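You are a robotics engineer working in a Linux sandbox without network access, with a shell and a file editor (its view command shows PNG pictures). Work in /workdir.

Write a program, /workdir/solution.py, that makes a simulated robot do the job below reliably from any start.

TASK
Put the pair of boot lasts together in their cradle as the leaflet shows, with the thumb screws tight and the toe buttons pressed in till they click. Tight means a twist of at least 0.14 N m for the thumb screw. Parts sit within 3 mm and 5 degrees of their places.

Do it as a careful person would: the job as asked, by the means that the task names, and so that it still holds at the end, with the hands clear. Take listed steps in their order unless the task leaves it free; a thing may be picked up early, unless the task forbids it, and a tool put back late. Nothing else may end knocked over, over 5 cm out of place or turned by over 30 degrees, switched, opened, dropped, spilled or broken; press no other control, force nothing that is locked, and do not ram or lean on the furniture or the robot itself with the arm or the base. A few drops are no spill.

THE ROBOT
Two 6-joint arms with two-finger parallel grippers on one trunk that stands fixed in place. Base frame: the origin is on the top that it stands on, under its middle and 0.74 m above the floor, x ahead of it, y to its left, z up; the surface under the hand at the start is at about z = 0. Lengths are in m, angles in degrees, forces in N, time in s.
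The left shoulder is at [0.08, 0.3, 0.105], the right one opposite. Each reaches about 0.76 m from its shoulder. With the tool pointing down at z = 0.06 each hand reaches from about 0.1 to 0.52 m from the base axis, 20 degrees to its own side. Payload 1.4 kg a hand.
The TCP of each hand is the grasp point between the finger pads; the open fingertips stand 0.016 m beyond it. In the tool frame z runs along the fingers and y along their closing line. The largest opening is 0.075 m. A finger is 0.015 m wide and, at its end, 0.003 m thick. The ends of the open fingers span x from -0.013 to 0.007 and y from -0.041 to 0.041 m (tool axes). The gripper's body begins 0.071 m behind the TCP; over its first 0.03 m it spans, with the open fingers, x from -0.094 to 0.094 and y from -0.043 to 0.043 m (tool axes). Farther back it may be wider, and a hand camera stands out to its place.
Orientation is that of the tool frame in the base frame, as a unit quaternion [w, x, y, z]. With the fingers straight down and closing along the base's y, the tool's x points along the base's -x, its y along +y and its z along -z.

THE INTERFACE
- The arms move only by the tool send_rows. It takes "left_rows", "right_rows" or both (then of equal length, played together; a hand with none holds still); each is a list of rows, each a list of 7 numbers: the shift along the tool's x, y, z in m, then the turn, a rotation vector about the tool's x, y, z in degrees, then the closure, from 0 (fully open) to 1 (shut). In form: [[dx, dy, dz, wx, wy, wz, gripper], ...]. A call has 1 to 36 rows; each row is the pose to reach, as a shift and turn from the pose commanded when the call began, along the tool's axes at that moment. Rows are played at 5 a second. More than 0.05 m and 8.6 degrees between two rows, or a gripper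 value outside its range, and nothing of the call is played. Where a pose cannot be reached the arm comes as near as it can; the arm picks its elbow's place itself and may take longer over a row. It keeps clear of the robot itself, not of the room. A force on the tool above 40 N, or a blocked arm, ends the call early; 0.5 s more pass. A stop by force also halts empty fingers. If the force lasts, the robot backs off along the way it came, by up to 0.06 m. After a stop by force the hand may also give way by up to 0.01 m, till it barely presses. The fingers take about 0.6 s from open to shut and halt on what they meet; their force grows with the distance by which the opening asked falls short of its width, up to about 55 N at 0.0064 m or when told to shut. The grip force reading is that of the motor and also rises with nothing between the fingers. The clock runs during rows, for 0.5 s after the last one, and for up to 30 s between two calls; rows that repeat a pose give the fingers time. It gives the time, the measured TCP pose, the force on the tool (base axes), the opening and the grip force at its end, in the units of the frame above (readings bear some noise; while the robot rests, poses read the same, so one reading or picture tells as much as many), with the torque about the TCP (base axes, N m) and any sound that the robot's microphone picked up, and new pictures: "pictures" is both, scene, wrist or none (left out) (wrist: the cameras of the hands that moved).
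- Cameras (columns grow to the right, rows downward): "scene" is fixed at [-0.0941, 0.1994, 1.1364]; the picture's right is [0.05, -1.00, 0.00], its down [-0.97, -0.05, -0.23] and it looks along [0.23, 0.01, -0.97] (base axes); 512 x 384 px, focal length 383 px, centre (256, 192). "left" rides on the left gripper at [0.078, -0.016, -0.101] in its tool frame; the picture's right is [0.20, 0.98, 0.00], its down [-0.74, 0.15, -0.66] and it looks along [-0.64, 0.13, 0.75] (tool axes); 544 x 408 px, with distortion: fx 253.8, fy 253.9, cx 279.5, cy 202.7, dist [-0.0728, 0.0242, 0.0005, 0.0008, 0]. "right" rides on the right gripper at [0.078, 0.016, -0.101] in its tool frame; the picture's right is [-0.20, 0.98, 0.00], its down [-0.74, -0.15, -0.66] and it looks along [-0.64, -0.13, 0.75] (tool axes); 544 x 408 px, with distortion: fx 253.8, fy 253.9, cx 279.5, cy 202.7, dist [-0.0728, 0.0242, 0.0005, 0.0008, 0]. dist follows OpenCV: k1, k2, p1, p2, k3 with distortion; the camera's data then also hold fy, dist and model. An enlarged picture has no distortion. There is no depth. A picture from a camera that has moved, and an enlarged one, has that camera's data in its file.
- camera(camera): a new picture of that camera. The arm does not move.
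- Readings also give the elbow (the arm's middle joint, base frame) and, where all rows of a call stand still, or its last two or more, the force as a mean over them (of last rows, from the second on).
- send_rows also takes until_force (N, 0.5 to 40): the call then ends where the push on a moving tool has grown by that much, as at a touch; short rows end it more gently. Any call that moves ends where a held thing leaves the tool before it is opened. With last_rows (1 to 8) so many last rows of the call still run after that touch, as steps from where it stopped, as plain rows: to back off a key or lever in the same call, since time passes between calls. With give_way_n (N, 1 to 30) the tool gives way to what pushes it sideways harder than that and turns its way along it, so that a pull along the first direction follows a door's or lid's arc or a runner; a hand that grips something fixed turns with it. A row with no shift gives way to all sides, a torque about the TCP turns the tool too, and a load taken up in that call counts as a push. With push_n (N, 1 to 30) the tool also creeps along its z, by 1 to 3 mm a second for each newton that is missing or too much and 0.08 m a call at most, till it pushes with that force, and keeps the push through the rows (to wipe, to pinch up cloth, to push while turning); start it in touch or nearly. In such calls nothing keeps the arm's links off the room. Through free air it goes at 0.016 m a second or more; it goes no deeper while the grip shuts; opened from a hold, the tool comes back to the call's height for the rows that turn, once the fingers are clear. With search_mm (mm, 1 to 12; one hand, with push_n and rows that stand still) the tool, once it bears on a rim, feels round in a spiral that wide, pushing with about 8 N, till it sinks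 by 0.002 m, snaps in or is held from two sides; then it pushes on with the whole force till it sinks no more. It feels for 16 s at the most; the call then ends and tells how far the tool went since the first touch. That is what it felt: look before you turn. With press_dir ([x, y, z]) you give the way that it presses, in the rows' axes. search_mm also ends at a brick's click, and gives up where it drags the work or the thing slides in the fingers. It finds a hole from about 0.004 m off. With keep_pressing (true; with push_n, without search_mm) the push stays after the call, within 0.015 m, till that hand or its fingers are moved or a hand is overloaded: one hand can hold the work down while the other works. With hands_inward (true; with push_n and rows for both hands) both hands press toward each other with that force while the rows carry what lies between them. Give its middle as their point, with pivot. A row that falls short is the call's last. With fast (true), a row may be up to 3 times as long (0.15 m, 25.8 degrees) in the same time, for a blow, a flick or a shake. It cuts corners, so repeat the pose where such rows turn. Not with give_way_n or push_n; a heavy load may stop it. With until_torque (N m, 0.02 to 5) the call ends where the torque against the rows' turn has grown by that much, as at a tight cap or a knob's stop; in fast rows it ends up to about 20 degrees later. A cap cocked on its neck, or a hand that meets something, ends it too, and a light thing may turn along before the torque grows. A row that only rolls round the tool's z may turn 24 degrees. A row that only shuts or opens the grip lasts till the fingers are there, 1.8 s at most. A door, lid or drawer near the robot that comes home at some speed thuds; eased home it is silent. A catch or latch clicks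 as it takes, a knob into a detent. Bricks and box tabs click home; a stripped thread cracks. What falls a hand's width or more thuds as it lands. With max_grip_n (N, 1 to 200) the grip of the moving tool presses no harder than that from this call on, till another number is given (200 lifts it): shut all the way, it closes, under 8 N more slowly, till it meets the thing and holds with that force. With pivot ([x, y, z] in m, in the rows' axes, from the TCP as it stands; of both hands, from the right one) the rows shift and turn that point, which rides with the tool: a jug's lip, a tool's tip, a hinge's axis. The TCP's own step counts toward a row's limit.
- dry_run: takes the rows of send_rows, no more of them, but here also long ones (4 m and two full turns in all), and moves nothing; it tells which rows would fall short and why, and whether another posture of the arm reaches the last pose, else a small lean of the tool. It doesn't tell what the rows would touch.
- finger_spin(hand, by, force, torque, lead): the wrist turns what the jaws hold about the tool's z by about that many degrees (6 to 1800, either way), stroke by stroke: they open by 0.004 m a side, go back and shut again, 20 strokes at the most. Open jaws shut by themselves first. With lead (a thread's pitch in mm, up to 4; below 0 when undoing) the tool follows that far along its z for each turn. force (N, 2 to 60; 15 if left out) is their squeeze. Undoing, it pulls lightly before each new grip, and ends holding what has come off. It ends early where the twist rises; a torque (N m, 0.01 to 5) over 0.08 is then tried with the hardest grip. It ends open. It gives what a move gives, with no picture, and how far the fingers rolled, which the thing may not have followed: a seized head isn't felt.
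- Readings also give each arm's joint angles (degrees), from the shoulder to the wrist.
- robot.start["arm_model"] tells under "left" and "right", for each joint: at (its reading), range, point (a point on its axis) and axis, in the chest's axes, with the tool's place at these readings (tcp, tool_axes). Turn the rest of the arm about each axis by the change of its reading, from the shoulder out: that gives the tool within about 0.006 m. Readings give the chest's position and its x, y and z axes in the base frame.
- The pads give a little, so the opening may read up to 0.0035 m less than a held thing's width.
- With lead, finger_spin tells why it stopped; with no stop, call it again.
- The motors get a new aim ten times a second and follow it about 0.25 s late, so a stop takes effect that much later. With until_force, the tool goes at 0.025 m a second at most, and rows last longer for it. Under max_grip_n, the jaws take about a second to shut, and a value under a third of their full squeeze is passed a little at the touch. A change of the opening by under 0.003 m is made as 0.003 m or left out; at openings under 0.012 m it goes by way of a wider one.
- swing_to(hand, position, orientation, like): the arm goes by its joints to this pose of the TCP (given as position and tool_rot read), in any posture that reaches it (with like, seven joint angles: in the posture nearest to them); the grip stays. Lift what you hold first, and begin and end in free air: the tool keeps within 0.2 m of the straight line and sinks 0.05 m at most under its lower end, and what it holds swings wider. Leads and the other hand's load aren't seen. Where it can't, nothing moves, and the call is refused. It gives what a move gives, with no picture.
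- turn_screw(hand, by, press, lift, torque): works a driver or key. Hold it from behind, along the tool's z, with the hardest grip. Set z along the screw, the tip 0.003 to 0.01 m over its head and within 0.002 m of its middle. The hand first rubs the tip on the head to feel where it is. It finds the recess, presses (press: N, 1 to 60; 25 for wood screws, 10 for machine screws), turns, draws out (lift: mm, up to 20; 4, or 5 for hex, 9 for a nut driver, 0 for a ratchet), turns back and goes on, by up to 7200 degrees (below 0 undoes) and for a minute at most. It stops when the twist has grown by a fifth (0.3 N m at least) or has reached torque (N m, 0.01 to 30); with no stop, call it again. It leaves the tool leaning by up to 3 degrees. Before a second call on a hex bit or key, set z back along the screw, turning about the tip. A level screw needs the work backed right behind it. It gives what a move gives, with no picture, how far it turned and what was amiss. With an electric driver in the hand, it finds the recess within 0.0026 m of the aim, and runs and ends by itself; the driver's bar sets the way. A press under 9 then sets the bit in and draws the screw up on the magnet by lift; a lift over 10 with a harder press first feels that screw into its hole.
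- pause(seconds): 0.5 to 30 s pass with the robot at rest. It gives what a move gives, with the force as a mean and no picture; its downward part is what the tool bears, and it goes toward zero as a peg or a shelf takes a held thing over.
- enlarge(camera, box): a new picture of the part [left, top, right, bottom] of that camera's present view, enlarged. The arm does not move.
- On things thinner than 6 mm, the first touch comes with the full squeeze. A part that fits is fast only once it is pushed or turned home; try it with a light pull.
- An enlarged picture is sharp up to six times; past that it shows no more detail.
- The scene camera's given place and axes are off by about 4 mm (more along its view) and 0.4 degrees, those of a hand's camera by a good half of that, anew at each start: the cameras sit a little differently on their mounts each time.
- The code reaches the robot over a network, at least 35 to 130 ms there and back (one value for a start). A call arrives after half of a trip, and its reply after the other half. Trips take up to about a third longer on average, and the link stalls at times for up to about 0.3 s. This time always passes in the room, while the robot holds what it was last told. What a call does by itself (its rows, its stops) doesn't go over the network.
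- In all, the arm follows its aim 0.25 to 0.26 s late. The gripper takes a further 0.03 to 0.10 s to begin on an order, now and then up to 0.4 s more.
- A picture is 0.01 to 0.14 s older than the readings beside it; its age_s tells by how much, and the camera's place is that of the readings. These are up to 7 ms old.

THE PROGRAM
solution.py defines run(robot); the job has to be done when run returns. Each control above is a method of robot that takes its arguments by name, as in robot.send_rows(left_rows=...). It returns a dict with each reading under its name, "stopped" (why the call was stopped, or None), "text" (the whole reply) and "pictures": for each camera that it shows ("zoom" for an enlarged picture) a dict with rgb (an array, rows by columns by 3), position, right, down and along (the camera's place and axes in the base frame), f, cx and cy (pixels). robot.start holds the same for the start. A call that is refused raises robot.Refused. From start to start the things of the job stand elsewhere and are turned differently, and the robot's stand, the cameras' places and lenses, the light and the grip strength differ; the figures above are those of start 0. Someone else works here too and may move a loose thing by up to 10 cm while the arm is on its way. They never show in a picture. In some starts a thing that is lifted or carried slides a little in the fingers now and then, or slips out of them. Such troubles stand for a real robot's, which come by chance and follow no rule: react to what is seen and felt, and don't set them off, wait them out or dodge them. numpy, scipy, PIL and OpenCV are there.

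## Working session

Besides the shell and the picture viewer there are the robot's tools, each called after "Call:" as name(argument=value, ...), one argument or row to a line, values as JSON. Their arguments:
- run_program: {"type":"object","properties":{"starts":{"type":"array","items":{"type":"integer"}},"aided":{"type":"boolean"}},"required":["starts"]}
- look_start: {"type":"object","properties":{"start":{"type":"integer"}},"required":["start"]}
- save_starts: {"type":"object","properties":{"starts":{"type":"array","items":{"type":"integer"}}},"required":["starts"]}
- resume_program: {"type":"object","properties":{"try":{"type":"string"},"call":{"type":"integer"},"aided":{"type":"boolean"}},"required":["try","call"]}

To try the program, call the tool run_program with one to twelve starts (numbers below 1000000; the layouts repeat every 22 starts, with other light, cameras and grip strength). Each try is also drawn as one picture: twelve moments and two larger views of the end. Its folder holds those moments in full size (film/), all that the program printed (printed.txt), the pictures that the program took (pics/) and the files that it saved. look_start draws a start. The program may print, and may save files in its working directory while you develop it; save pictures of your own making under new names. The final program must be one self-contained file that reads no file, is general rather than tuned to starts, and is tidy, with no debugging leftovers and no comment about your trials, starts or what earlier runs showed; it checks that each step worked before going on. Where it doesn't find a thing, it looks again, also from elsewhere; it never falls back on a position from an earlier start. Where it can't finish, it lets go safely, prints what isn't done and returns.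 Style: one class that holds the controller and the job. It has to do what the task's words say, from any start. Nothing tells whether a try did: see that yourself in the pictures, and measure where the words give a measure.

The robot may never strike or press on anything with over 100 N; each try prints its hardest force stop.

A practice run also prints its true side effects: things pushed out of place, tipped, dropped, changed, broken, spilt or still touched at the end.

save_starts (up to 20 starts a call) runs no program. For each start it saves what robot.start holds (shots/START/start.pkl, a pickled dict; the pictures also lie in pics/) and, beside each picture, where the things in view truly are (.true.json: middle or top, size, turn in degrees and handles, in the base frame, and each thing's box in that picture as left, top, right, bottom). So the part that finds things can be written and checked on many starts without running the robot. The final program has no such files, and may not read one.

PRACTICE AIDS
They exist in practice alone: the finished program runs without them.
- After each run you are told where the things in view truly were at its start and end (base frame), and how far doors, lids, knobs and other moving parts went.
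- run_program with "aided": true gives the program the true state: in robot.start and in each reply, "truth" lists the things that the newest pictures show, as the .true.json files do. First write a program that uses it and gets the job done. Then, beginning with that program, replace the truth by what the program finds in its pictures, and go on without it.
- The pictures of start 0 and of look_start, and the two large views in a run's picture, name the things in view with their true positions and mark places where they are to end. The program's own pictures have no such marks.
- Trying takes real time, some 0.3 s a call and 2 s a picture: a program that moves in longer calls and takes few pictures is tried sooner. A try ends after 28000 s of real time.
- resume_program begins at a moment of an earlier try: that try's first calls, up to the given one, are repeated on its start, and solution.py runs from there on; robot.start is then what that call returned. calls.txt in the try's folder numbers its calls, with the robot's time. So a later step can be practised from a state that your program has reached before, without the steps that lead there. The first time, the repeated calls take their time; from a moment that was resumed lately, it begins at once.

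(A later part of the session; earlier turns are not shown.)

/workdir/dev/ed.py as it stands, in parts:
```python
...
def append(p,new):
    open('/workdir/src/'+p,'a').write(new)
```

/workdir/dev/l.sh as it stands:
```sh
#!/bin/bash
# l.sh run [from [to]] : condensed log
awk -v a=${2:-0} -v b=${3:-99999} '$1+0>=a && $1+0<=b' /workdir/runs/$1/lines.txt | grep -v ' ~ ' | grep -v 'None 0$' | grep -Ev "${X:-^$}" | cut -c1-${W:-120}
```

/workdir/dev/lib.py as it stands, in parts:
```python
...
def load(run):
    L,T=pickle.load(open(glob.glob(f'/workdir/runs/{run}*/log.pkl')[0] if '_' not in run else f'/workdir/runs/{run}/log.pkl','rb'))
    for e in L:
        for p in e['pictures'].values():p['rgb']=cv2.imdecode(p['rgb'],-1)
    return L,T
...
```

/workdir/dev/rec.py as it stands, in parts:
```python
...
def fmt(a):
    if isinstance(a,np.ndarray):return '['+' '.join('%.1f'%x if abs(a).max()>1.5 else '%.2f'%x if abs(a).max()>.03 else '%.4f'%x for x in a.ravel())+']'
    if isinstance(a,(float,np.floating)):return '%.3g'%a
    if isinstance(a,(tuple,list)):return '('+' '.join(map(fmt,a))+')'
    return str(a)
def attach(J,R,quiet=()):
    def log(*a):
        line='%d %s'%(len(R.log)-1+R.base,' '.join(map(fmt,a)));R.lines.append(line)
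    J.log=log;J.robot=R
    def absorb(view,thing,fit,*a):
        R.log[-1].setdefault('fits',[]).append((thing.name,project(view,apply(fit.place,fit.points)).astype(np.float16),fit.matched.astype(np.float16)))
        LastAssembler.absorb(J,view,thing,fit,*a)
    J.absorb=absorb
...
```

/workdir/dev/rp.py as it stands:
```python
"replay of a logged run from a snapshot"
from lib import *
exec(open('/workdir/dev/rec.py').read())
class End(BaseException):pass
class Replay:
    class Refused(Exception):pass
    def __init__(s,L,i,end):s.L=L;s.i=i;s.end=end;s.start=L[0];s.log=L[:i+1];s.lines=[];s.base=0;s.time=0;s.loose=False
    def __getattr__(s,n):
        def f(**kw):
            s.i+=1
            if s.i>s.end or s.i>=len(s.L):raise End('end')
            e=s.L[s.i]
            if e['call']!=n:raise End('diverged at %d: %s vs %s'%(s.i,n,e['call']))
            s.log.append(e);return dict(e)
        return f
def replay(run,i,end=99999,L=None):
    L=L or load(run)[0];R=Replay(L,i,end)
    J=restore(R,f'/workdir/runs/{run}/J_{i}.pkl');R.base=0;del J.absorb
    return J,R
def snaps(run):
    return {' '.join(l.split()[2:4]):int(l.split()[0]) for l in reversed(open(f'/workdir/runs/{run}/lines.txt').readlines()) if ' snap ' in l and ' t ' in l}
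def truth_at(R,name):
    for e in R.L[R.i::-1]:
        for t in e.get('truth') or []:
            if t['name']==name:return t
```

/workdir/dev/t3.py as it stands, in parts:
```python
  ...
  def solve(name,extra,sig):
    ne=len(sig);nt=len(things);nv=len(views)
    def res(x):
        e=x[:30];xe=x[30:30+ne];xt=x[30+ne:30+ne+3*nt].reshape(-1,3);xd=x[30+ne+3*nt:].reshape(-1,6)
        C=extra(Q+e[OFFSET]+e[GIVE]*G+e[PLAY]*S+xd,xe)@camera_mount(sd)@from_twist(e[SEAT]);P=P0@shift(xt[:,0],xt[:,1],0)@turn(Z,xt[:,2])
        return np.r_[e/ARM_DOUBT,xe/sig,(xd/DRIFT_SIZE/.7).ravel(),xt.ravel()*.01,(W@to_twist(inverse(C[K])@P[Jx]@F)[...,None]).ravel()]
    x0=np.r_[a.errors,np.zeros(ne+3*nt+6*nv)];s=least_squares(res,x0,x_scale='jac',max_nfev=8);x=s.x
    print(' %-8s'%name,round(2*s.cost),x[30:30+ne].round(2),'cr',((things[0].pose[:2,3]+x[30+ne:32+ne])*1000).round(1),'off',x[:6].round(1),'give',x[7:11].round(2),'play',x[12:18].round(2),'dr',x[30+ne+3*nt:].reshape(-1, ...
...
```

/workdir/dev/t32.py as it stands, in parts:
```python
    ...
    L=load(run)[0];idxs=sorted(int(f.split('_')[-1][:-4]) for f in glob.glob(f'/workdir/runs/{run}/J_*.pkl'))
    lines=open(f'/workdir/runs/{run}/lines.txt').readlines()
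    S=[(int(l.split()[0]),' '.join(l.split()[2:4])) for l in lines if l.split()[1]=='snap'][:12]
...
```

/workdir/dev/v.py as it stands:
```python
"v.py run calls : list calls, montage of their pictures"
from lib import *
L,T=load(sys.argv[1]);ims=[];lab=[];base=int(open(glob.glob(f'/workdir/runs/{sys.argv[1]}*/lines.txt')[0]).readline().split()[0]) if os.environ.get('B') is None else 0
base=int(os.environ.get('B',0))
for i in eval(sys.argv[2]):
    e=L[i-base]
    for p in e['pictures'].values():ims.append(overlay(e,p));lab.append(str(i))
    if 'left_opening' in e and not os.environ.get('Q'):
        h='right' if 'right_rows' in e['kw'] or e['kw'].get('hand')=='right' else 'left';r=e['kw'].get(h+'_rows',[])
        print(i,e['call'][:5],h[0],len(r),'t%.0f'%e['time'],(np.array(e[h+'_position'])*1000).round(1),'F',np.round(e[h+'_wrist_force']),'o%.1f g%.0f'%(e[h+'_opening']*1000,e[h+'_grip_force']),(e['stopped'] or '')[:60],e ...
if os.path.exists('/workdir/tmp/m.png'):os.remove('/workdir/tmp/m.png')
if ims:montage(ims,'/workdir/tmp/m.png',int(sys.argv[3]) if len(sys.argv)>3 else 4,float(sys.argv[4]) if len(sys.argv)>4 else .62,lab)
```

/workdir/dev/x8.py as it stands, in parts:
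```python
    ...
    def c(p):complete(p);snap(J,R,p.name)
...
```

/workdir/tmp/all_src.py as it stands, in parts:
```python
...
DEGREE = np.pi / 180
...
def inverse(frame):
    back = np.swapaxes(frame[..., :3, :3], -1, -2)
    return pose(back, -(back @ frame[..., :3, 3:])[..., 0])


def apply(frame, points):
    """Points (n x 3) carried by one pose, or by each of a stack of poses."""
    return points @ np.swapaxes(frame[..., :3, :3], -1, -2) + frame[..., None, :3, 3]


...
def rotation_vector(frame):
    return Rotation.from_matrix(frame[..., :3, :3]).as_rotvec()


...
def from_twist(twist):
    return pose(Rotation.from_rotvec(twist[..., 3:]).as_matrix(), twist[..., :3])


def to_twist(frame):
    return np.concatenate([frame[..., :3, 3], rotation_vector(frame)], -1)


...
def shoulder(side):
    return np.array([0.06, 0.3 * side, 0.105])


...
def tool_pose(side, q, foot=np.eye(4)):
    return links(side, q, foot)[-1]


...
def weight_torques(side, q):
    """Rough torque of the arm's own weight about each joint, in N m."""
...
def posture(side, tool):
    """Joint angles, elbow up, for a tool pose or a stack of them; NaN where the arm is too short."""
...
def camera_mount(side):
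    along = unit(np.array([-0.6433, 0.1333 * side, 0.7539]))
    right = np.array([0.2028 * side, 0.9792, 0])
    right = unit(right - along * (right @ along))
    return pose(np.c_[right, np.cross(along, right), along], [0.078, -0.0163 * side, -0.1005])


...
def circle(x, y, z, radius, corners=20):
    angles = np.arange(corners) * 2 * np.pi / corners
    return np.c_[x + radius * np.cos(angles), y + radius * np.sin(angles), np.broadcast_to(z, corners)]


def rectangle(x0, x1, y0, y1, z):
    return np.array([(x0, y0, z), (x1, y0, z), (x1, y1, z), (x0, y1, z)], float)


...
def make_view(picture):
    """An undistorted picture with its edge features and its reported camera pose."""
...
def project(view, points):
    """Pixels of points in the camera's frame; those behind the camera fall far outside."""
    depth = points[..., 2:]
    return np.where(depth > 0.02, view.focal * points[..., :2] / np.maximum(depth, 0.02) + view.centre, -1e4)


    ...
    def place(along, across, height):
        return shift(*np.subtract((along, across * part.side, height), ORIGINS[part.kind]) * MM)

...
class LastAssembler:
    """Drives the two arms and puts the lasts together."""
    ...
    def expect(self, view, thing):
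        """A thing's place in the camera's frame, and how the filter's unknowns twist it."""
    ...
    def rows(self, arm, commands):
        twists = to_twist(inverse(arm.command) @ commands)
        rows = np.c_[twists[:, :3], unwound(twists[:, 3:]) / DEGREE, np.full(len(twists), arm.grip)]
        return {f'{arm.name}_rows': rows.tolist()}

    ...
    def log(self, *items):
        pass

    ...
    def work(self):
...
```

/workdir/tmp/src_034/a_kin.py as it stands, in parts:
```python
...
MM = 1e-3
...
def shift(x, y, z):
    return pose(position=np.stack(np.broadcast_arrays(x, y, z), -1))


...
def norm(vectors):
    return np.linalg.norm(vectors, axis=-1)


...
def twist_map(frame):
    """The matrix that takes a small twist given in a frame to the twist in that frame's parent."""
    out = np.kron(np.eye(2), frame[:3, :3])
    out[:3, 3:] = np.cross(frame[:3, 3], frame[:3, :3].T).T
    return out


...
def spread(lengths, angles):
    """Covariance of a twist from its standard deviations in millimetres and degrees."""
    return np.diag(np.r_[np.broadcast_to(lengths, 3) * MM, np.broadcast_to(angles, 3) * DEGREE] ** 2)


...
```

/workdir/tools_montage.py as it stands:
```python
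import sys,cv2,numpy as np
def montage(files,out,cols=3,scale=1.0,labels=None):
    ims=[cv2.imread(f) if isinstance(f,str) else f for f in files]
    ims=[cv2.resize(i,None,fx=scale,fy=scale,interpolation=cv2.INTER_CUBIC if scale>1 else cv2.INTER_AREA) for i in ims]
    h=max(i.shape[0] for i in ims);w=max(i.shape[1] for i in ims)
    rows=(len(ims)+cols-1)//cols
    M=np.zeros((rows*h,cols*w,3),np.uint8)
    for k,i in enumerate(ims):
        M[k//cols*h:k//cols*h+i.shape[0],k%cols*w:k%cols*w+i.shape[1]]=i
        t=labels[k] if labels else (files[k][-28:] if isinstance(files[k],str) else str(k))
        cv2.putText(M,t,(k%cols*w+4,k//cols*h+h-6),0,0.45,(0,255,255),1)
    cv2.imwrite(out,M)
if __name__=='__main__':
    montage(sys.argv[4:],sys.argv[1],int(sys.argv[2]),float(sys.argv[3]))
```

```bash
cd /workdir/dev; export OMP_NUM_THREADS=1 OPENBLAS_NUM_THREADS=1; cat > t.py <<'EOF'
from lib import *
out,tr=pickle.load(open('/workdir/tmp/fits_034_start23.pkl','rb'))
last=None;n=0
for o in out:
    y=rotation_vector(o['cradle'])[2]/DEGREE
    if last is None or abs(y-last)>.25:
        print(o['i'],o['src'],o['name'],o['work'],'%.2f'%o['share'],o['count'],'cradle',(o['cradle'][:2,3]*1000).round(),'%.1f'%y,'moved',fmt(to_twist(inverse(o['pose0'])@inverse(inverse(o['cam0']))@o['place'])*[1e3,1e3,1e3,57,57,57]) if 0 else (to_twist(inverse(o['pose0'])@o['cam0']@o['place'])*[1e3,1e3,1e3,57,57,57]).round(1),o['errors'][:6].round(1));n+=1
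        if n>30:break
    last=y
EOF
python3 t.py; X='aim |stage|stroke' W=110 ./l.sh 034_start23 122 330 | head -70
```

```text
5 scene cradle False 0.43 248 cradle [333. 392.] 0.0 moved [-0.  -2.4  9.5  0.  -0.3 -0. ] [-0.  0.  0. -0.  0. -0.]
54 left left button False 0.59 41 cradle [328. 459.] 14.4 moved [  1.7  -0.6  -2.8 -12.8  -0.2   0.1] [-14.7   1.7   1.6   0.6   1.5   1. ]
122 reg 8 0.432 3.2 [-4.3 2.3 -1.1 0.1 -0.2 0.1]
122 seated? left fore [-2.2 0.7 0.4 0.6 0.8 0.1]
122 snap left fore t 174
122 DONE left fore
122 move right fore (left 1.3 None 42 0)
125 reg 8 0.57 97.5 [-1.8 -0.4 3.6 1.2 0.7 -0.9]
127 reg 8 0.647 506 [3.1 -8.6 -10.8 -2.3 -1.8 1.3]
131 closed right fore 0.0252 [-0.0001 0.0031 -0.0029 0.0154 -0.0021 0.0038]
133 in hand [-0.1 3.1 -2.9 0.9 -0.1 0.2]
136 reg 4 0.712 219 [-2.5 10.9 11.8 1.7 0.5 -0.4]
153 seated? right fore [-0.64 -0.45 0.21 -0.15 0.02 -0.68]
153 snap right fore t 211
153 DONE right fore
153 move left heel (left 0.7 None 75 0)
157 reg 1 0.698 21.6 [-0.5 -3.0 1.2 0.3 -0.3 0.4]
161 closed left heel 0.059 [-0.0008 0.0002 0.0006 -0.0002 0.0012 -0.0021]
163 in hand [0.2 0.2 2.5 0.0 0.6 -0.4]
277 right screw None [0.34 0.06 0.01] 0.43 3
279 fallen? [0.38 0.16 0.01] 1
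279 fallen? [0.38 0.24 0.08] 1
279 fallen? [0.44 0.11 0.01] 1
280 right screw None [0.34 0.06 0.01] 0.45 2
285 fallen? [0.38 0.18 0.01] 2
285     [0.77 0.81] [0.23 -0.00 -0.97] [381.9 197.7 16.5] 1.91
286 right screw None [0.36 0.08 0.01] 0.53 2
286 move left heel (left 0.7 None 75 0)
294 closed left heel 0.0586 [-0.0001 -0.0013 -0.0006 -0.0004 0.0016 -0.0037]
296 in hand [-1.29 0.18 1.07 0.19 0.29 -0.29]
```

```bash
cd /workdir/dev; export OMP_NUM_THREADS=1 OPENBLAS_NUM_THREADS=1; cat > t.py <<'EOF'
from rp import *
L=load('034_start23')[0];R=Replay(L,0,55);J=LastAssembler(R);attach(J,R)
def absorb(view,thing,fit,*a):
    D=J.doubt;s=np.sqrt(np.abs(np.diag(D)))+1e-12;ev=np.linalg.eigvalsh(D/s/s[:,None])
    e0=view.source.errors.copy()
    if R.i==54 and thing.kind=='button':
        import copy;pickle.dump((D.copy(),fit,J.expect(view,thing),view.focal,thing.slot,view.source.slot),open('/workdir/tmp/dbg.pkl','wb'))
    LastAssembler.absorb(J,view,thing,fit,*a)
    if R.i>=45:print(R.i,thing.name,'min ev %.2g'%ev[0],'share %.2f'%fit.share,fit.count,(view.source.errors-e0)[:6],np.sqrt(np.diag(J.doubt)[thing.slot])*[1e3,1e3,1e3,57,57,57])
J.absorb=absorb
try:J.work()
except End:pass
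EOF
python3 t.py; Q=1 python3 v.py 034_start23 '[48,49,50,53,54,61]' 3 .8; cat ../tmp/o1.txt ../tmp/o2.txt
```

```text
45 right fore min ev 0.0023 share 0.94 54 [-0.059 -0.021  0.035 -0.001 -0.01  -0.069] [2.141 1.217 0.196 0.098 0.098 0.442]
45 right instep min ev 0.0016 share 0.89 208 [-0.009  0.032  0.022 -0.017 -0.029 -0.009] [2.558 2.904 0.2   0.099 0.099 0.561]
48 cradle min ev 0.0021 share 0.85 353 [-0.004  0.022 -0.007  0.002  0.006 -0.003] [1.133 1.773 0.256 0.048 0.048 0.35 ]
48 left heel min ev 0.0022 share 0.87 241 [-0.003  0.009 -0.006  0.     0.001 -0.01 ] [1.266 2.055 0.193 0.096 0.096 0.41 ]
48 left fore min ev 0.0015 share 0.95 41 [ 0.001 -0.002  0.003 -0.001 -0.001  0.001] [1.227 1.256 0.19  0.096 0.095 0.388]
48 left instep min ev 0.0014 share 0.82 71 [ 0.006 -0.013  0.002  0.005  0.018  0.008] [2.29  2.292 0.198 0.098 0.099 0.525]
48 right screw min ev 0.0011 share 0.62 75 [-0.003  0.012 -0.007 -0.002  0.004  0.015] [1.925 1.481 0.891 0.555 0.574 0.03 ]
49 right thimble min ev 0.00087 share 0.72 291 [ 0.003 -0.015  0.004  0.002  0.004 -0.001] [1.773 1.152 0.5   0.506 0.5   0.03 ]
50 left button min ev 0.0004 share 0.62 183 [-0.001  0.001 -0.002  0.002  0.     0.001] [0.5   1.777 1.93  9.457 0.99  0.001]
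54 cradle min ev 0.002 share 0.81 361 [-0.001  0.027 -0.013  0.002  0.002 -0.006] [1.126 1.753 0.255 0.048 0.048 0.346]
54 cradle min ev 0.0021 share 0.90 39 [-0.024 -0.03   0.009  0.014 -0.046 -0.031] [1.115 1.75  0.255 0.048 0.048 0.345]
54 left fore min ev 0.002 share 0.81 325 [ 0.003  0.018  0.006 -0.     0.004 -0.009] [1.299 1.353 0.273 0.134 0.133 0.455]
54 right screw min ev 0.00095 share 0.58 76 [-0.002 -0.004  0.005  0.005  0.005 -0.011] [1.872 1.452 0.782 0.53  0.493 0.03 ]
54 right thimble min ev 0.00068 share 0.73 113 [ 0.022  0.04   0.095 -0.069  0.005  0.025] [1.67  1.089 0.419 0.481 0.472 0.03 ]
54 left button min ev 0.00052 share 0.59 41 [-14.889   1.019   1.156  -1.626   0.029  -0.769] [0.484 1.101 1.583 5.935 0.988 0.001]
Not done: right thimble (not in place)
034_start29 1134 946 947 378.6392297744751
Both lasts are assembled in the cradle.
034_start30 1066 856 857 198.56156206130981
Both lasts are assembled in the cradle.
034_start23 1635 1386 1387 158.43584728240967
```

View /workdir/tmp/m.png

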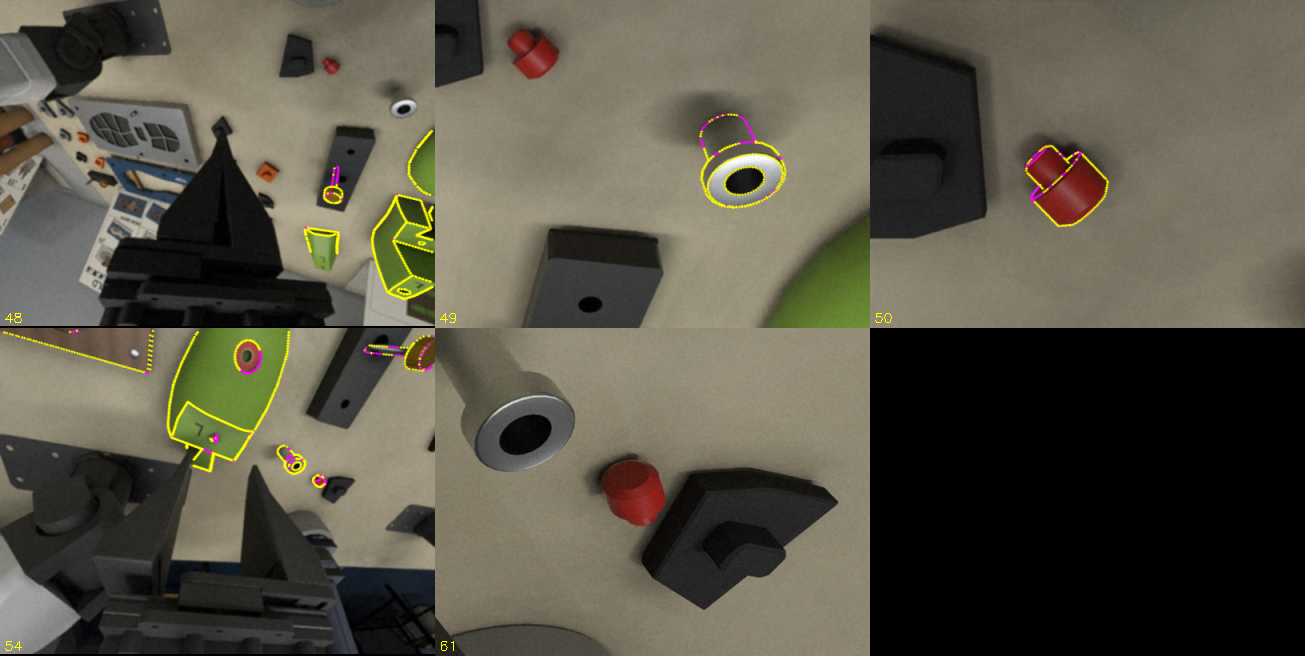

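```bash
cd /workdir/dev; export OMP_NUM_THREADS=1 OPENBLAS_NUM_THREADS=1; sed -n 40,104p ../src/a_kin.py; cat > t.py <<'EOF'
from lib import *
D,fit,(place,effect),focal,ts,ss=pickle.load(open('/workdir/tmp/dbg.pkl','rb'))
own = twist_map(fit.place);pixel = norm(fit.place[:3, 3]) / focal
blur = 0.3 * pixel / np.sqrt(np.var(fit.points, 0).sum())
flaws = own @ (spread(0.1 + 0.1 * pixel / MM, 0.06 + blur / DEGREE * np.array([1, 1, 1e3]))) @ own.T
top = twist_map(fit.place @ shift(0, 0, 4.5 * MM));flaws += top @ spread(0, 10) @ top.T
flaws[:3, :3] += np.outer(fit.place[:3, 3], fit.place[:3, 3]) * (blur+.05) ** 2
softening = np.linalg.inv(np.eye(6) + fit.information @ flaws)
information, pull = softening @ fit.information, softening @ fit.pull
print(np.linalg.eigvalsh(own.T@information@own),fit.place[:3,3],to_twist(inverse(place)@fit.place),to_twist(fit.place@inverse(place)),own.T@pull)
print(np.linalg.solve(own,to_twist(fit.place@inverse(place))))
cross=D@effect.T;gain = cross @ np.linalg.inv(np.eye(6) + information @ effect @ cross)
step=gain@(information@to_twist(fit.place@inverse(place))+pull);print(step[ss][:6],step[ts],np.abs(step).max())
EOF
python3 t.py
```

```text
    out[..., j, i], out[..., i, j] = np.sin(angle), -np.sin(angle)
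    return out


def inverse(frame):
    back = np.swapaxes(frame[..., :3, :3], -1, -2)
    return pose(back, -(back @ frame[..., :3, 3:])[..., 0])


def apply(frame, points):
    """Points (n x 3) carried by one pose, or by each of a stack of poses."""
    return points @ np.swapaxes(frame[..., :3, :3], -1, -2) + frame[..., None, :3, 3]


def norm(vectors):
    return np.linalg.norm(vectors, axis=-1)


def unit(vectors):
    return vectors / (norm(vectors)[..., None] + 1e-15)


def rotation_vector(frame):
    return Rotation.from_matrix(frame[..., :3, :3]).as_rotvec()


def unwound(vectors):
    """A series of rotation vectors that starts near zero, made to run on smoothly past half a turn."""
    series = [np.zeros(3)]
    for vector in vectors:
        choices = vector + unit(vector) * 2 * np.pi * np.arange(-1, 2)[:, None]
        series.append(choices[norm(choices - series[-1]).argmin()])
    return np.array(series[1:])


def from_twist(twist):
    return pose(Rotation.from_rotvec(twist[..., 3:]).as_matrix(), twist[..., :3])


def to_twist(frame):
    return np.concatenate([frame[..., :3, 3], rotation_vector(frame)], -1)


def twist_map(frame):
    """The matrix that takes a small twist given in a frame to the twist in that frame's parent."""
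    out = np.kron(np.eye(2), frame[:3, :3])
    out[:3, 3:] = np.cross(frame[:3, 3], frame[:3, :3].T).T
    return out


def blend(start, end, shares):
    """Poses on the straight way from one pose to another."""
    return start @ from_twist(np.multiply.outer(shares, to_twist(inverse(start) @ end)))


def level(frame, height):
    """The upright pose at that height with the same place and heading."""
    return shift(*frame[:2, 3], height) @ turn(Z, np.degrees(np.arctan2(frame[1, 0], frame[0, 0])))


def spread(lengths, angles):
    """Covariance of a twist from its standard deviations in millimetres and degrees."""
    return np.diag(np.r_[np.broadcast_to(lengths, 3) * MM, np.broadcast_to(angles, 3) * DEGREE] ** 2)


[      0.         18.467      22.479     857.639 2306380.209 2907325.99 ] [ 0.14  -0.014  0.298] [ 0.002 -0.001 -0.003 -0.224 -0.003  0.001] [-0.03   0.038  0.024  0.036  0.131 -0.179] [727.652 346.874 631.754  -0.233   2.555   0.   ]
[ 0.002 -0.001 -0.009 -0.224 -0.003  0.001]
[ 0.058  0.198  0.091 -0.091  0.004  0.013] [-0.001 -0.    -0.002  0.219 -0.001  0.   ] 0.2192491596746473
```

```bash
cd /workdir/dev; export OMP_NUM_THREADS=1 OPENBLAS_NUM_THREADS=1; cat ../tmp/o1.txt ../tmp/o2.txt; cat > t36.py <<'EOF'
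from lib import *
from scipy.optimize import least_squares
CR={29:(.285,.13),30:(.335,.28),40:(.335,.38),36:(.335,.18),48:(.335,.28),23:(.335,.38),41:(.335,.08),17:(.335,.08)}
def data(s,src='left'):
    out,tr=pickle.load(open(f'/workdir/tmp/fits_034_start{s}.pkl','rb'));rows={}
    for o in out:
        if o['src']==src and o['name']=='cradle' and not o['work'] and o['share']>.6 and o['count']>120 and o['focal']<300:
            own=twist_map(o['place']);fl=own@spread(.3,.1)@own.T
            I=np.linalg.inv(np.eye(6)+o['info']@fl)@o['info'];w,V=np.linalg.eigh((I+I.T)/2)
            o['W']=(V*np.sqrt(w.clip(0))).T;rows[o['i']]=o
    return list(rows.values()),shift(*CR[s],0)
if __name__=='__main__':
  for s in map(int,sys.argv[1:]):
    D,C=data(s);print('start',s,len(D))
    seen=[]
    for o in D:
        if o['count']<220 or any(np.abs(o['q']-q).max()<14 for q in seen):continue
        seen.append(o['q']);M=inverse(camera_mount(1));true=C@inverse(o['place'])@M;read=o['rep']@M
        print(o['i'],o['q'].round(),'dp',((true-read)[:3,3]*1000).round(1),'dr',(rotation_vector(true@inverse(read))/DEGREE).round(1),o['held'] or '')
EOF
python3 t36.py 29 30
```

```text
Not done: right thimble (not in place)
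034_start29 1134 946 947 378.6392297744751
Both lasts are assembled in the cradle.
034_start30 1066 856 857 198.56156206130981
Both lasts are assembled in the cradle.
034_start23 1635 1386 1387 158.43584728240967
start 29 58
8 [ -8. -26. 117.  74.  57. 109.] dp [-8.1  3.8 18.1] dr [-0.2 -6.  -0.1] 
14 [  5. -30. 110.  73.  67.  75.] dp [-9.7 -0.6 18.1] dr [-1.4 -5.8 -0.1] 
43 [ 39.   9. 114.  78.  91.  -2.] dp [ -8.5 -14.   -4.6] dr [-4.1 -4.   1. ] 
163 [ 50.  35.  57.  73. 103.  52.] dp [-14.6 -15.5   8.1] dr [-4.4 -2.8 -0.1] 
193 [ 39.  17.  78.  74. 101.  39.] dp [-10.4 -14.7   6.8] dr [-3.9 -3.6  0.2] 
897 [ 38.  -5. 118.  73.  91. -10.] dp [ -8.9 -13.4   1.6] dr [-4.1 -3.6  0.6] 
913 [ 65. -10. 112.  84.  88.  93.] dp [-18.8 -20.3   7.5] dr [-5.1 -0.6  0.2] 
938 [-30. -11. 106.  85.  50.  93.] dp [-7.8 11.  13.9] dr [ 2.  -5.7  0.4] 
941 [  1.  -3. 104.  70.  62. 105.] dp [-4.6  2.2 16. ] dr [-1.2 -5.7  0.1] 
944 [-8.  9. 70. 83. 54. 98.] dp [-10.5   4.6  18.6] dr [-0.3 -5.9 -0.2] 
start 30 80
8 [ -5.  -9. 102.  77.  70.  44.] dp [-2.6  0.7 -5. ] dr [ 1.8  3.5 -3.2] 
14 [-12.  -0.  95.  69.  78.  93.] dp [-3.9 -4.6 -9. ] dr [ 1.5  4.3 -3.1] 
36 [ 29. -16. 109.  76.  92.   0.] dp [ 4.3 10.8 -1.7] dr [ 4.8  2.9 -3. ] 
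62 [ 16.  -3. 119.  61.  87.  14.] dp [2.8 8.2 0.1] dr [ 3.1  3.4 -3.2] 
87 [ -4.  -5. 123.  63.  93. -41.] dp [ 2.4 -2.1  2.6] dr [ 1.6  4.3 -3.6] 
136 [ -5.   2. 113.  61.  88.  61.] dp [-3.3 -0.3 -2.5] dr [ 1.5  4.5 -3.4] 
186 [12. 13. 97. 70. 87. 16.] dp [1.5 5.1 0.3] dr [ 2.9  3.5 -3.5] 
191 [-80. -36. 142.  56.  71. -49.] dp [  9.  -21.4  -8.3] dr [-4.   2.3 -2.4] 
198 [-94. -15. 124.  68.  68. -92.] dp [ 14.4 -22.2  -6.8] dr [-4.2  0.6 -3. ] right fore
228 [-7. 11. 99. 69. 89. -4.] dp [ 0.5 -0.6  1.5] dr [ 1.   4.3 -3.5] 
232 [33. 20. 77. 66. 97. 38.] dp [ 1.5 12.4 -4.9] dr [ 5.3  2.6 -2.9] 
392 [ 58.   6. 117.  73. 147. -64.] dp [14.7 -1.2  5. ] dr [ 7.2  2.5 -2.1] 
406 [ 5.  4. 99. 72. 88. 99.] dp [-3.3  3.  -5.1] dr [ 2.3  4.4 -3.2] 
560 [-16.  10.  86.  80.  88.  65.] dp [-3.8 -5.3 -1.7] dr [ 0.6  4.7 -3.4] 
750 [ 77. -18. 144.  65. 130. -65.] dp [16.4  6.2  4.5] dr [ 7.5 -0.1 -2.8] left button
813 [-73. -27. 148.  65.  47.  75.] dp [  8.3 -19.1  -4.4] dr [-2.6  1.4 -3. ] right button
836 [-11. -10. 117.  68.  88.  -8.] dp [-1.3 -0.8  0.7] dr [ 0.8  4.4 -3. ] 
```

```bash
cd /workdir/dev; export OMP_NUM_THREADS=1 OPENBLAS_NUM_THREADS=1; cat ../tmp/o1.txt ../tmp/o2.txt | grep 034; cat > t37.py <<'EOF'
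from t36 import *
def cams(model,x,q,sense,side=1):
    d=x[:6]+x[6:12]*weight_torques(side,q)+x[12:18]*sense;c=x[18:24];S=shift(*shoulder(side));rot=S@from_twist(np.r_[0,0,0,c[3:]])@inverse(S)
    if model=='A':T=shift(*c[:3])@rot@tool_pose(side,q+d)
    elif model=='B':T=rot@tool_pose(side,posture(side,shift(*c[:3])@tool_pose(side,q))+d)
    elif model=='C':T=rot@tool_pose(side,q+d+ (posture(side,shift(*c[:3])@tool_pose(side,q))-q))
    return T@camera_mount(side)@from_twist(x[24:30])
sd=np.r_[1,1,1,2.5,2.5,3,0.01,0.1,0.1,0.6,0.6,0.01,[0.08]*6,.03,.03,.03,.4*DEGREE,.6*DEGREE,.01*DEGREE,[2*MM]*3,[.25*DEGREE]*3]
for s in map(int,sys.argv[1:]):
    D,C=data(s);q=np.array([posture(1,o['rep']@inverse(camera_mount(1))) for o in D]);se=np.array([o['sense'] for o in D]);W=np.array([o['W'] for o in D]);P=np.array([o['place'] for o in D])
    L0=pickle.load(open(f'/workdir/runs/034_start{s}/log.pkl','rb'))[0][0];q0=np.delete(L0['left_joint angles'],2)
    for model in 'AB':
        def res(u):
            x=u*sd;r=to_twist(inverse(cams(model,x,q,se))@C@inverse(P));return np.r_[np.nan_to_num((W@r[...,None])).ravel()/2,u]
        r=least_squares(res,np.zeros(30),loss='soft_l1');x=r.x*sd
        T=cams(model,x,q0[None],np.zeros((1,6)))[0]@inverse(camera_mount(1)@from_twist(x[24:]))
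        print(s,model,len(D),'cost %.0f'%r.cost,'off',x[:6].round(1),'c',(x[18:21]*1e3).round(1),(x[21:23]/DEGREE).round(2),'give',x[7:11].round(2),'tcp err at start',((T-tool_pose(1,q0))[:3,3]*1e3).round(1),flush=True)
EOF
python3 t37.py 29 30 23
```

```text
034_start29 1134 946 947 378.6392297744751
034_start40 1040 1046 1047 223.69919967651367
034_start30 1066 856 857 198.56156206130981
034_start23 1635 1386 1387 158.43584728240967
034_start36 957 746 747 215.30475854873657
29 A 58 cost 67 off [-0.5  0.2 -0.5 -5.6 -1.9 -0. ] c [-23.5   3.3   3.9] [ 0.49 -0.92] give [0.03 0.13 0.51 1.49] tcp err at start [-0.4  0.7  2.3]
29 B 58 cost 52 off [-0.4  0.2 -0.4 -5.7 -1.6  0.1] c [-21.9   2.9   3.8] [ 0.17 -1.21] give [0.07 0.16 0.52 0.97] tcp err at start [0.5 0.3 0.7]
30 A 80 cost 99 off [ 0.4  0.6  0.2  4.5  1.6 -3. ] c [18.3 -3.5 -5. ] [ 0.1  -1.03] give [0.01 0.01 0.32 0.71] tcp err at start [-1.1  1.6  1.1]
30 B 80 cost 93 off [ 0.5  0.9 -0.2  4.4  1.6 -2.9] c [19.1 -3.3 -4.9] [ 0.01 -1.56] give [0.04 0.13 0.36 0.17] tcp err at start [-0.5  1.2  0.7]
23 A 133 cost 128 off [0.4 0.8 0.4 2.4 1.6 1.8] c [11.8 -1.4 -2.4] [-0.12 -1.16] give [0.04 0.01 0.65 0.26] tcp err at start [-0.2 -0.6 -0.8]
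numpy/linalg/_linalg.py:2431: RuntimeWarning: invalid value encountered in det
  r = _umath_linalg.det(a, signature=signature)
Traceback (most recent call last):
  File "/workdir/dev/t37.py", line 15, in <module>
    r=least_squares(res,np.zeros(30),loss='soft_l1');x=r.x*sd
  File "/workdir/dev/t37.py", line 14, in res
    x=u*sd;r=to_twist(inverse(cams(model,x,q,se))@C@inverse(P));return np.r_[np.nan_to_num((W@r[...,None])).ravel()/2,u]
             ~~~~~~~~^^^^^^^^^^^^^^^^^^^^^^^^^^^^^^^^^^^^^^^^^^
  File "/workdir/tmp/all_src.py", line 80, in to_twist
    return np.concatenate([frame[..., :3, 3], rotation_vector(frame)], -1)
                                              ~~~~~~~~~~~~~~~^^^^^^^
  File "/workdir/tmp/all_src.py", line 63, in rotation_vector
    return Rotation.from_matrix(frame[..., :3, :3]).as_rotvec()
           ~~~~~~~~~~~~~~~~~~~~^^^^^^^^^^^^^^^^^^^^
  File "scipy/spatial/transform/_rotation.pyx", line 1159, in scipy.spatial.transform._rotation.Rotation.from_matrix
numpy.linalg.LinAlgError: SVD did not converge
```

```bash
cd /workdir/dev; export OMP_NUM_THREADS=1 OPENBLAS_NUM_THREADS=1; cat > t.py <<'EOF'
from t36 import *
ims=[]
for s,c in ((29,(-.0235,.0033)),(30,(.0183,-.0035))):
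    out,tr=pickle.load(open(f'/workdir/tmp/fits_034_start{s}.pkl','rb'));L=load(f'034_start{s}')[0];C=shift(*CR[s],0);n=0;cand={}
    for o in out:
        if o['focal']>300 and o['src']!='scene':continue
        cam=C@inverse(o['cradle'])@o['cam'];p=apply(inverse(cam),np.array([[.06,.3,.08]]))[0]
        if o['src']!='scene' and p[2]>0 and abs(p[0]/p[2])<.9 and -.7<p[1]/p[2]<.45 and abs(p[0]/p[2])>.3+.5*p[1]/p[2]:cand[o['i']]=(o,cam,p)
    used=[]
    for o,cam,p in cand.values():
        if any(norm(cam[:3,3]-u)<.12 for u in used) or len(used)>3:continue
        used.append(cam[:3,3]);v=make_view(list(L[o['i']]['pictures'].values())[0]);k=3
        im=cv2.resize((255*(v.rgb[...,::-1]/255.)**.55).astype(np.uint8),None,fx=k,fy=k,interpolation=cv2.INTER_CUBIC)
        def pl(P,col):cv2.polylines(im,[((project(v,apply(inverse(cam),P))+.5)*k).astype(np.int32)],True,col,1,cv2.LINE_AA)
        pl(rectangle(24,96,200,400,3)*MM,(0,255,0))
        for z in (59,):pl(circle(60,300,z,30)*MM,(0,255,0));pl(circle(60+c[0]*1e3,300+c[1]*1e3,z,30)*MM,(0,0,255))
        u=(project(v,p[None])[0]*k).astype(int);x,y=np.clip(u-[250,220],0,np.array(im.shape[1::-1])-[500,500]);im=im[y:y+500,x:x+500].copy()
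        cv2.putText(im,f"{s}:{o['i']} {o['src']} J1 {o['q'][0]:.0f}",(5,20),0,.6,(0,255,255),1);ims.append(im)
montage(ims,'/workdir/tmp/m.png',4,.75,['']*len(ims))
EOF
python3 t.py
```

```text
(no output)
```

View /workdir/tmp/m.png

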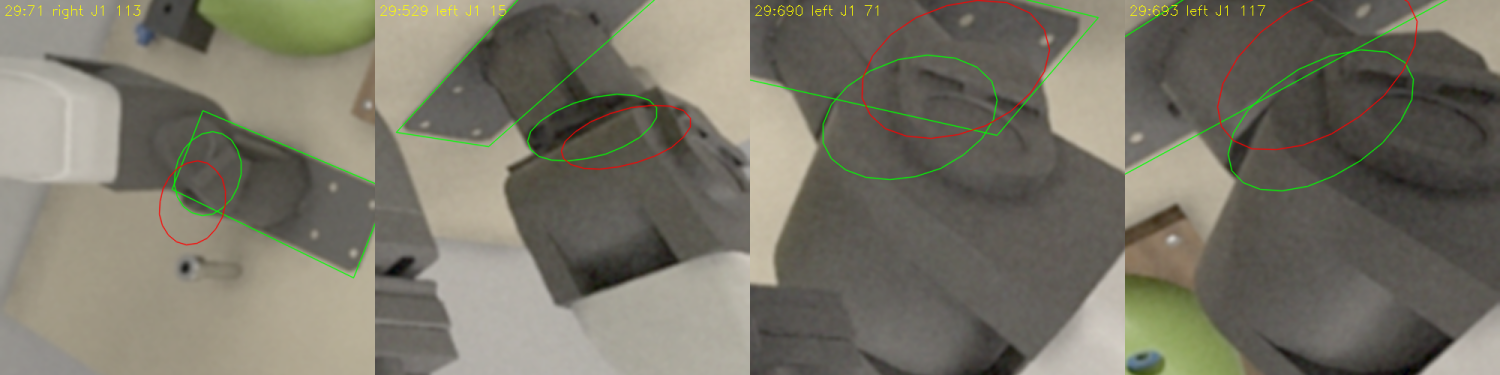

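```bash
cd /workdir/dev; grep -H " barred " ../runs/034_*/lines.txt ../runs/033_*/lines.txt | sed 's#../runs/##;s#/lines.txt##' | cut -c1-150 | head -50; cat ../tmp/o1.txt ../tmp/o2.txt | grep 034
```

```text
034_start27:178 barred left [-120.3 -33.1 153.6 54.1 68.9 103.0] 35 1 -3.46 row 36: the arm would meet the robot's body; short by 0.015 m and 0.0 
034_start33:439 barred left [66.8 -29.9 148.9 53.6 69.7 -67.8] 35 1 15.5 row 36: the arm would meet the robot's body; short by 0.008 m and 0.0 
034_start33:440 barred left [75.1 -26.6 147.4 52.7 77.5 -60.1] 35 1 16.7 row 36: the arm would meet the robot's body; short by 0.008 m and 0.0 
034_start37:675 barred right [84.4 38.1 83.1 4.5 122.3 22.4] 34 2 140 row 35: the arm would meet the robot's body; short by 0.006 m and 0.0 
034_start29 1134 946 947 378.6392297744751
034_start40 1040 1046 1047 223.69919967651367
034_start30 1066 856 857 198.56156206130981
034_start23 1635 1386 1387 158.43584728240967
034_start36 957 746 747 215.30475854873657
```

```bash
cd /workdir; ls; ls src dev | head -100; wc -l src/*
```

```text
__pycache__
dev
kin_test.py
pics
runs
shots
solution.py
src
start0
tmp
tools_montage.py
dev:
base.py
bz.py
c.py
cal1.pkl
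cal1.py
cal2.py
cal3.pkl
cal3.py
data.py
e.py
e1.py
e2.py
e3.py
e4.py
e5.py
e6.py
e7.py
ed.py
f.sh
fit1.pkl
fit1.py
g1.py
g2.py
g3.py
g4.py
kin.py
l.sh
lay.py
lib.py
mk.sh
mock.py
rec.py
rp.py
shapes.py
show.py
t.py
t10.py
t11.py
t12.py
t13.py
t14.py
t15.py
t16.py
t17.py
t18.py
t19.py
t2.py
t20.py
t21.py
t22.py
t23.py
t24.py
t25.py
t26.py
t27.py
t28.py
t29.py
t3.py
t30.py
t31.py
t32.py
t33.py
t34.py
t35.py
t36.py
t37.py
t4.py
t5.py
t6.py
t7.py
t8.py
t9.py
tm.py
tm2.py
tr.py
v.py
vis0.py
x1.py
x10.py
x11.py
x12.py
x13.py
x2.py
x3.py
x4.py
x5.py
x6.py
x7.py
x8.py
x9.py

src:
a_kin.py
b_shapes.py
c_vision.py
c_wgrasp.py
d_state.py
e_motion.py
f_search.py
   186 src/a_kin.py
   289 src/b_shapes.py
   321 src/c_vision.py
   123 src/c_wgrasp.py
   257 src/d_state.py
   248 src/e_motion.py
   478 src/f_search.py
   132 src/g_plan.py
   429 src/h_handle.py
   168 src/i_job.py
  2631 total
```

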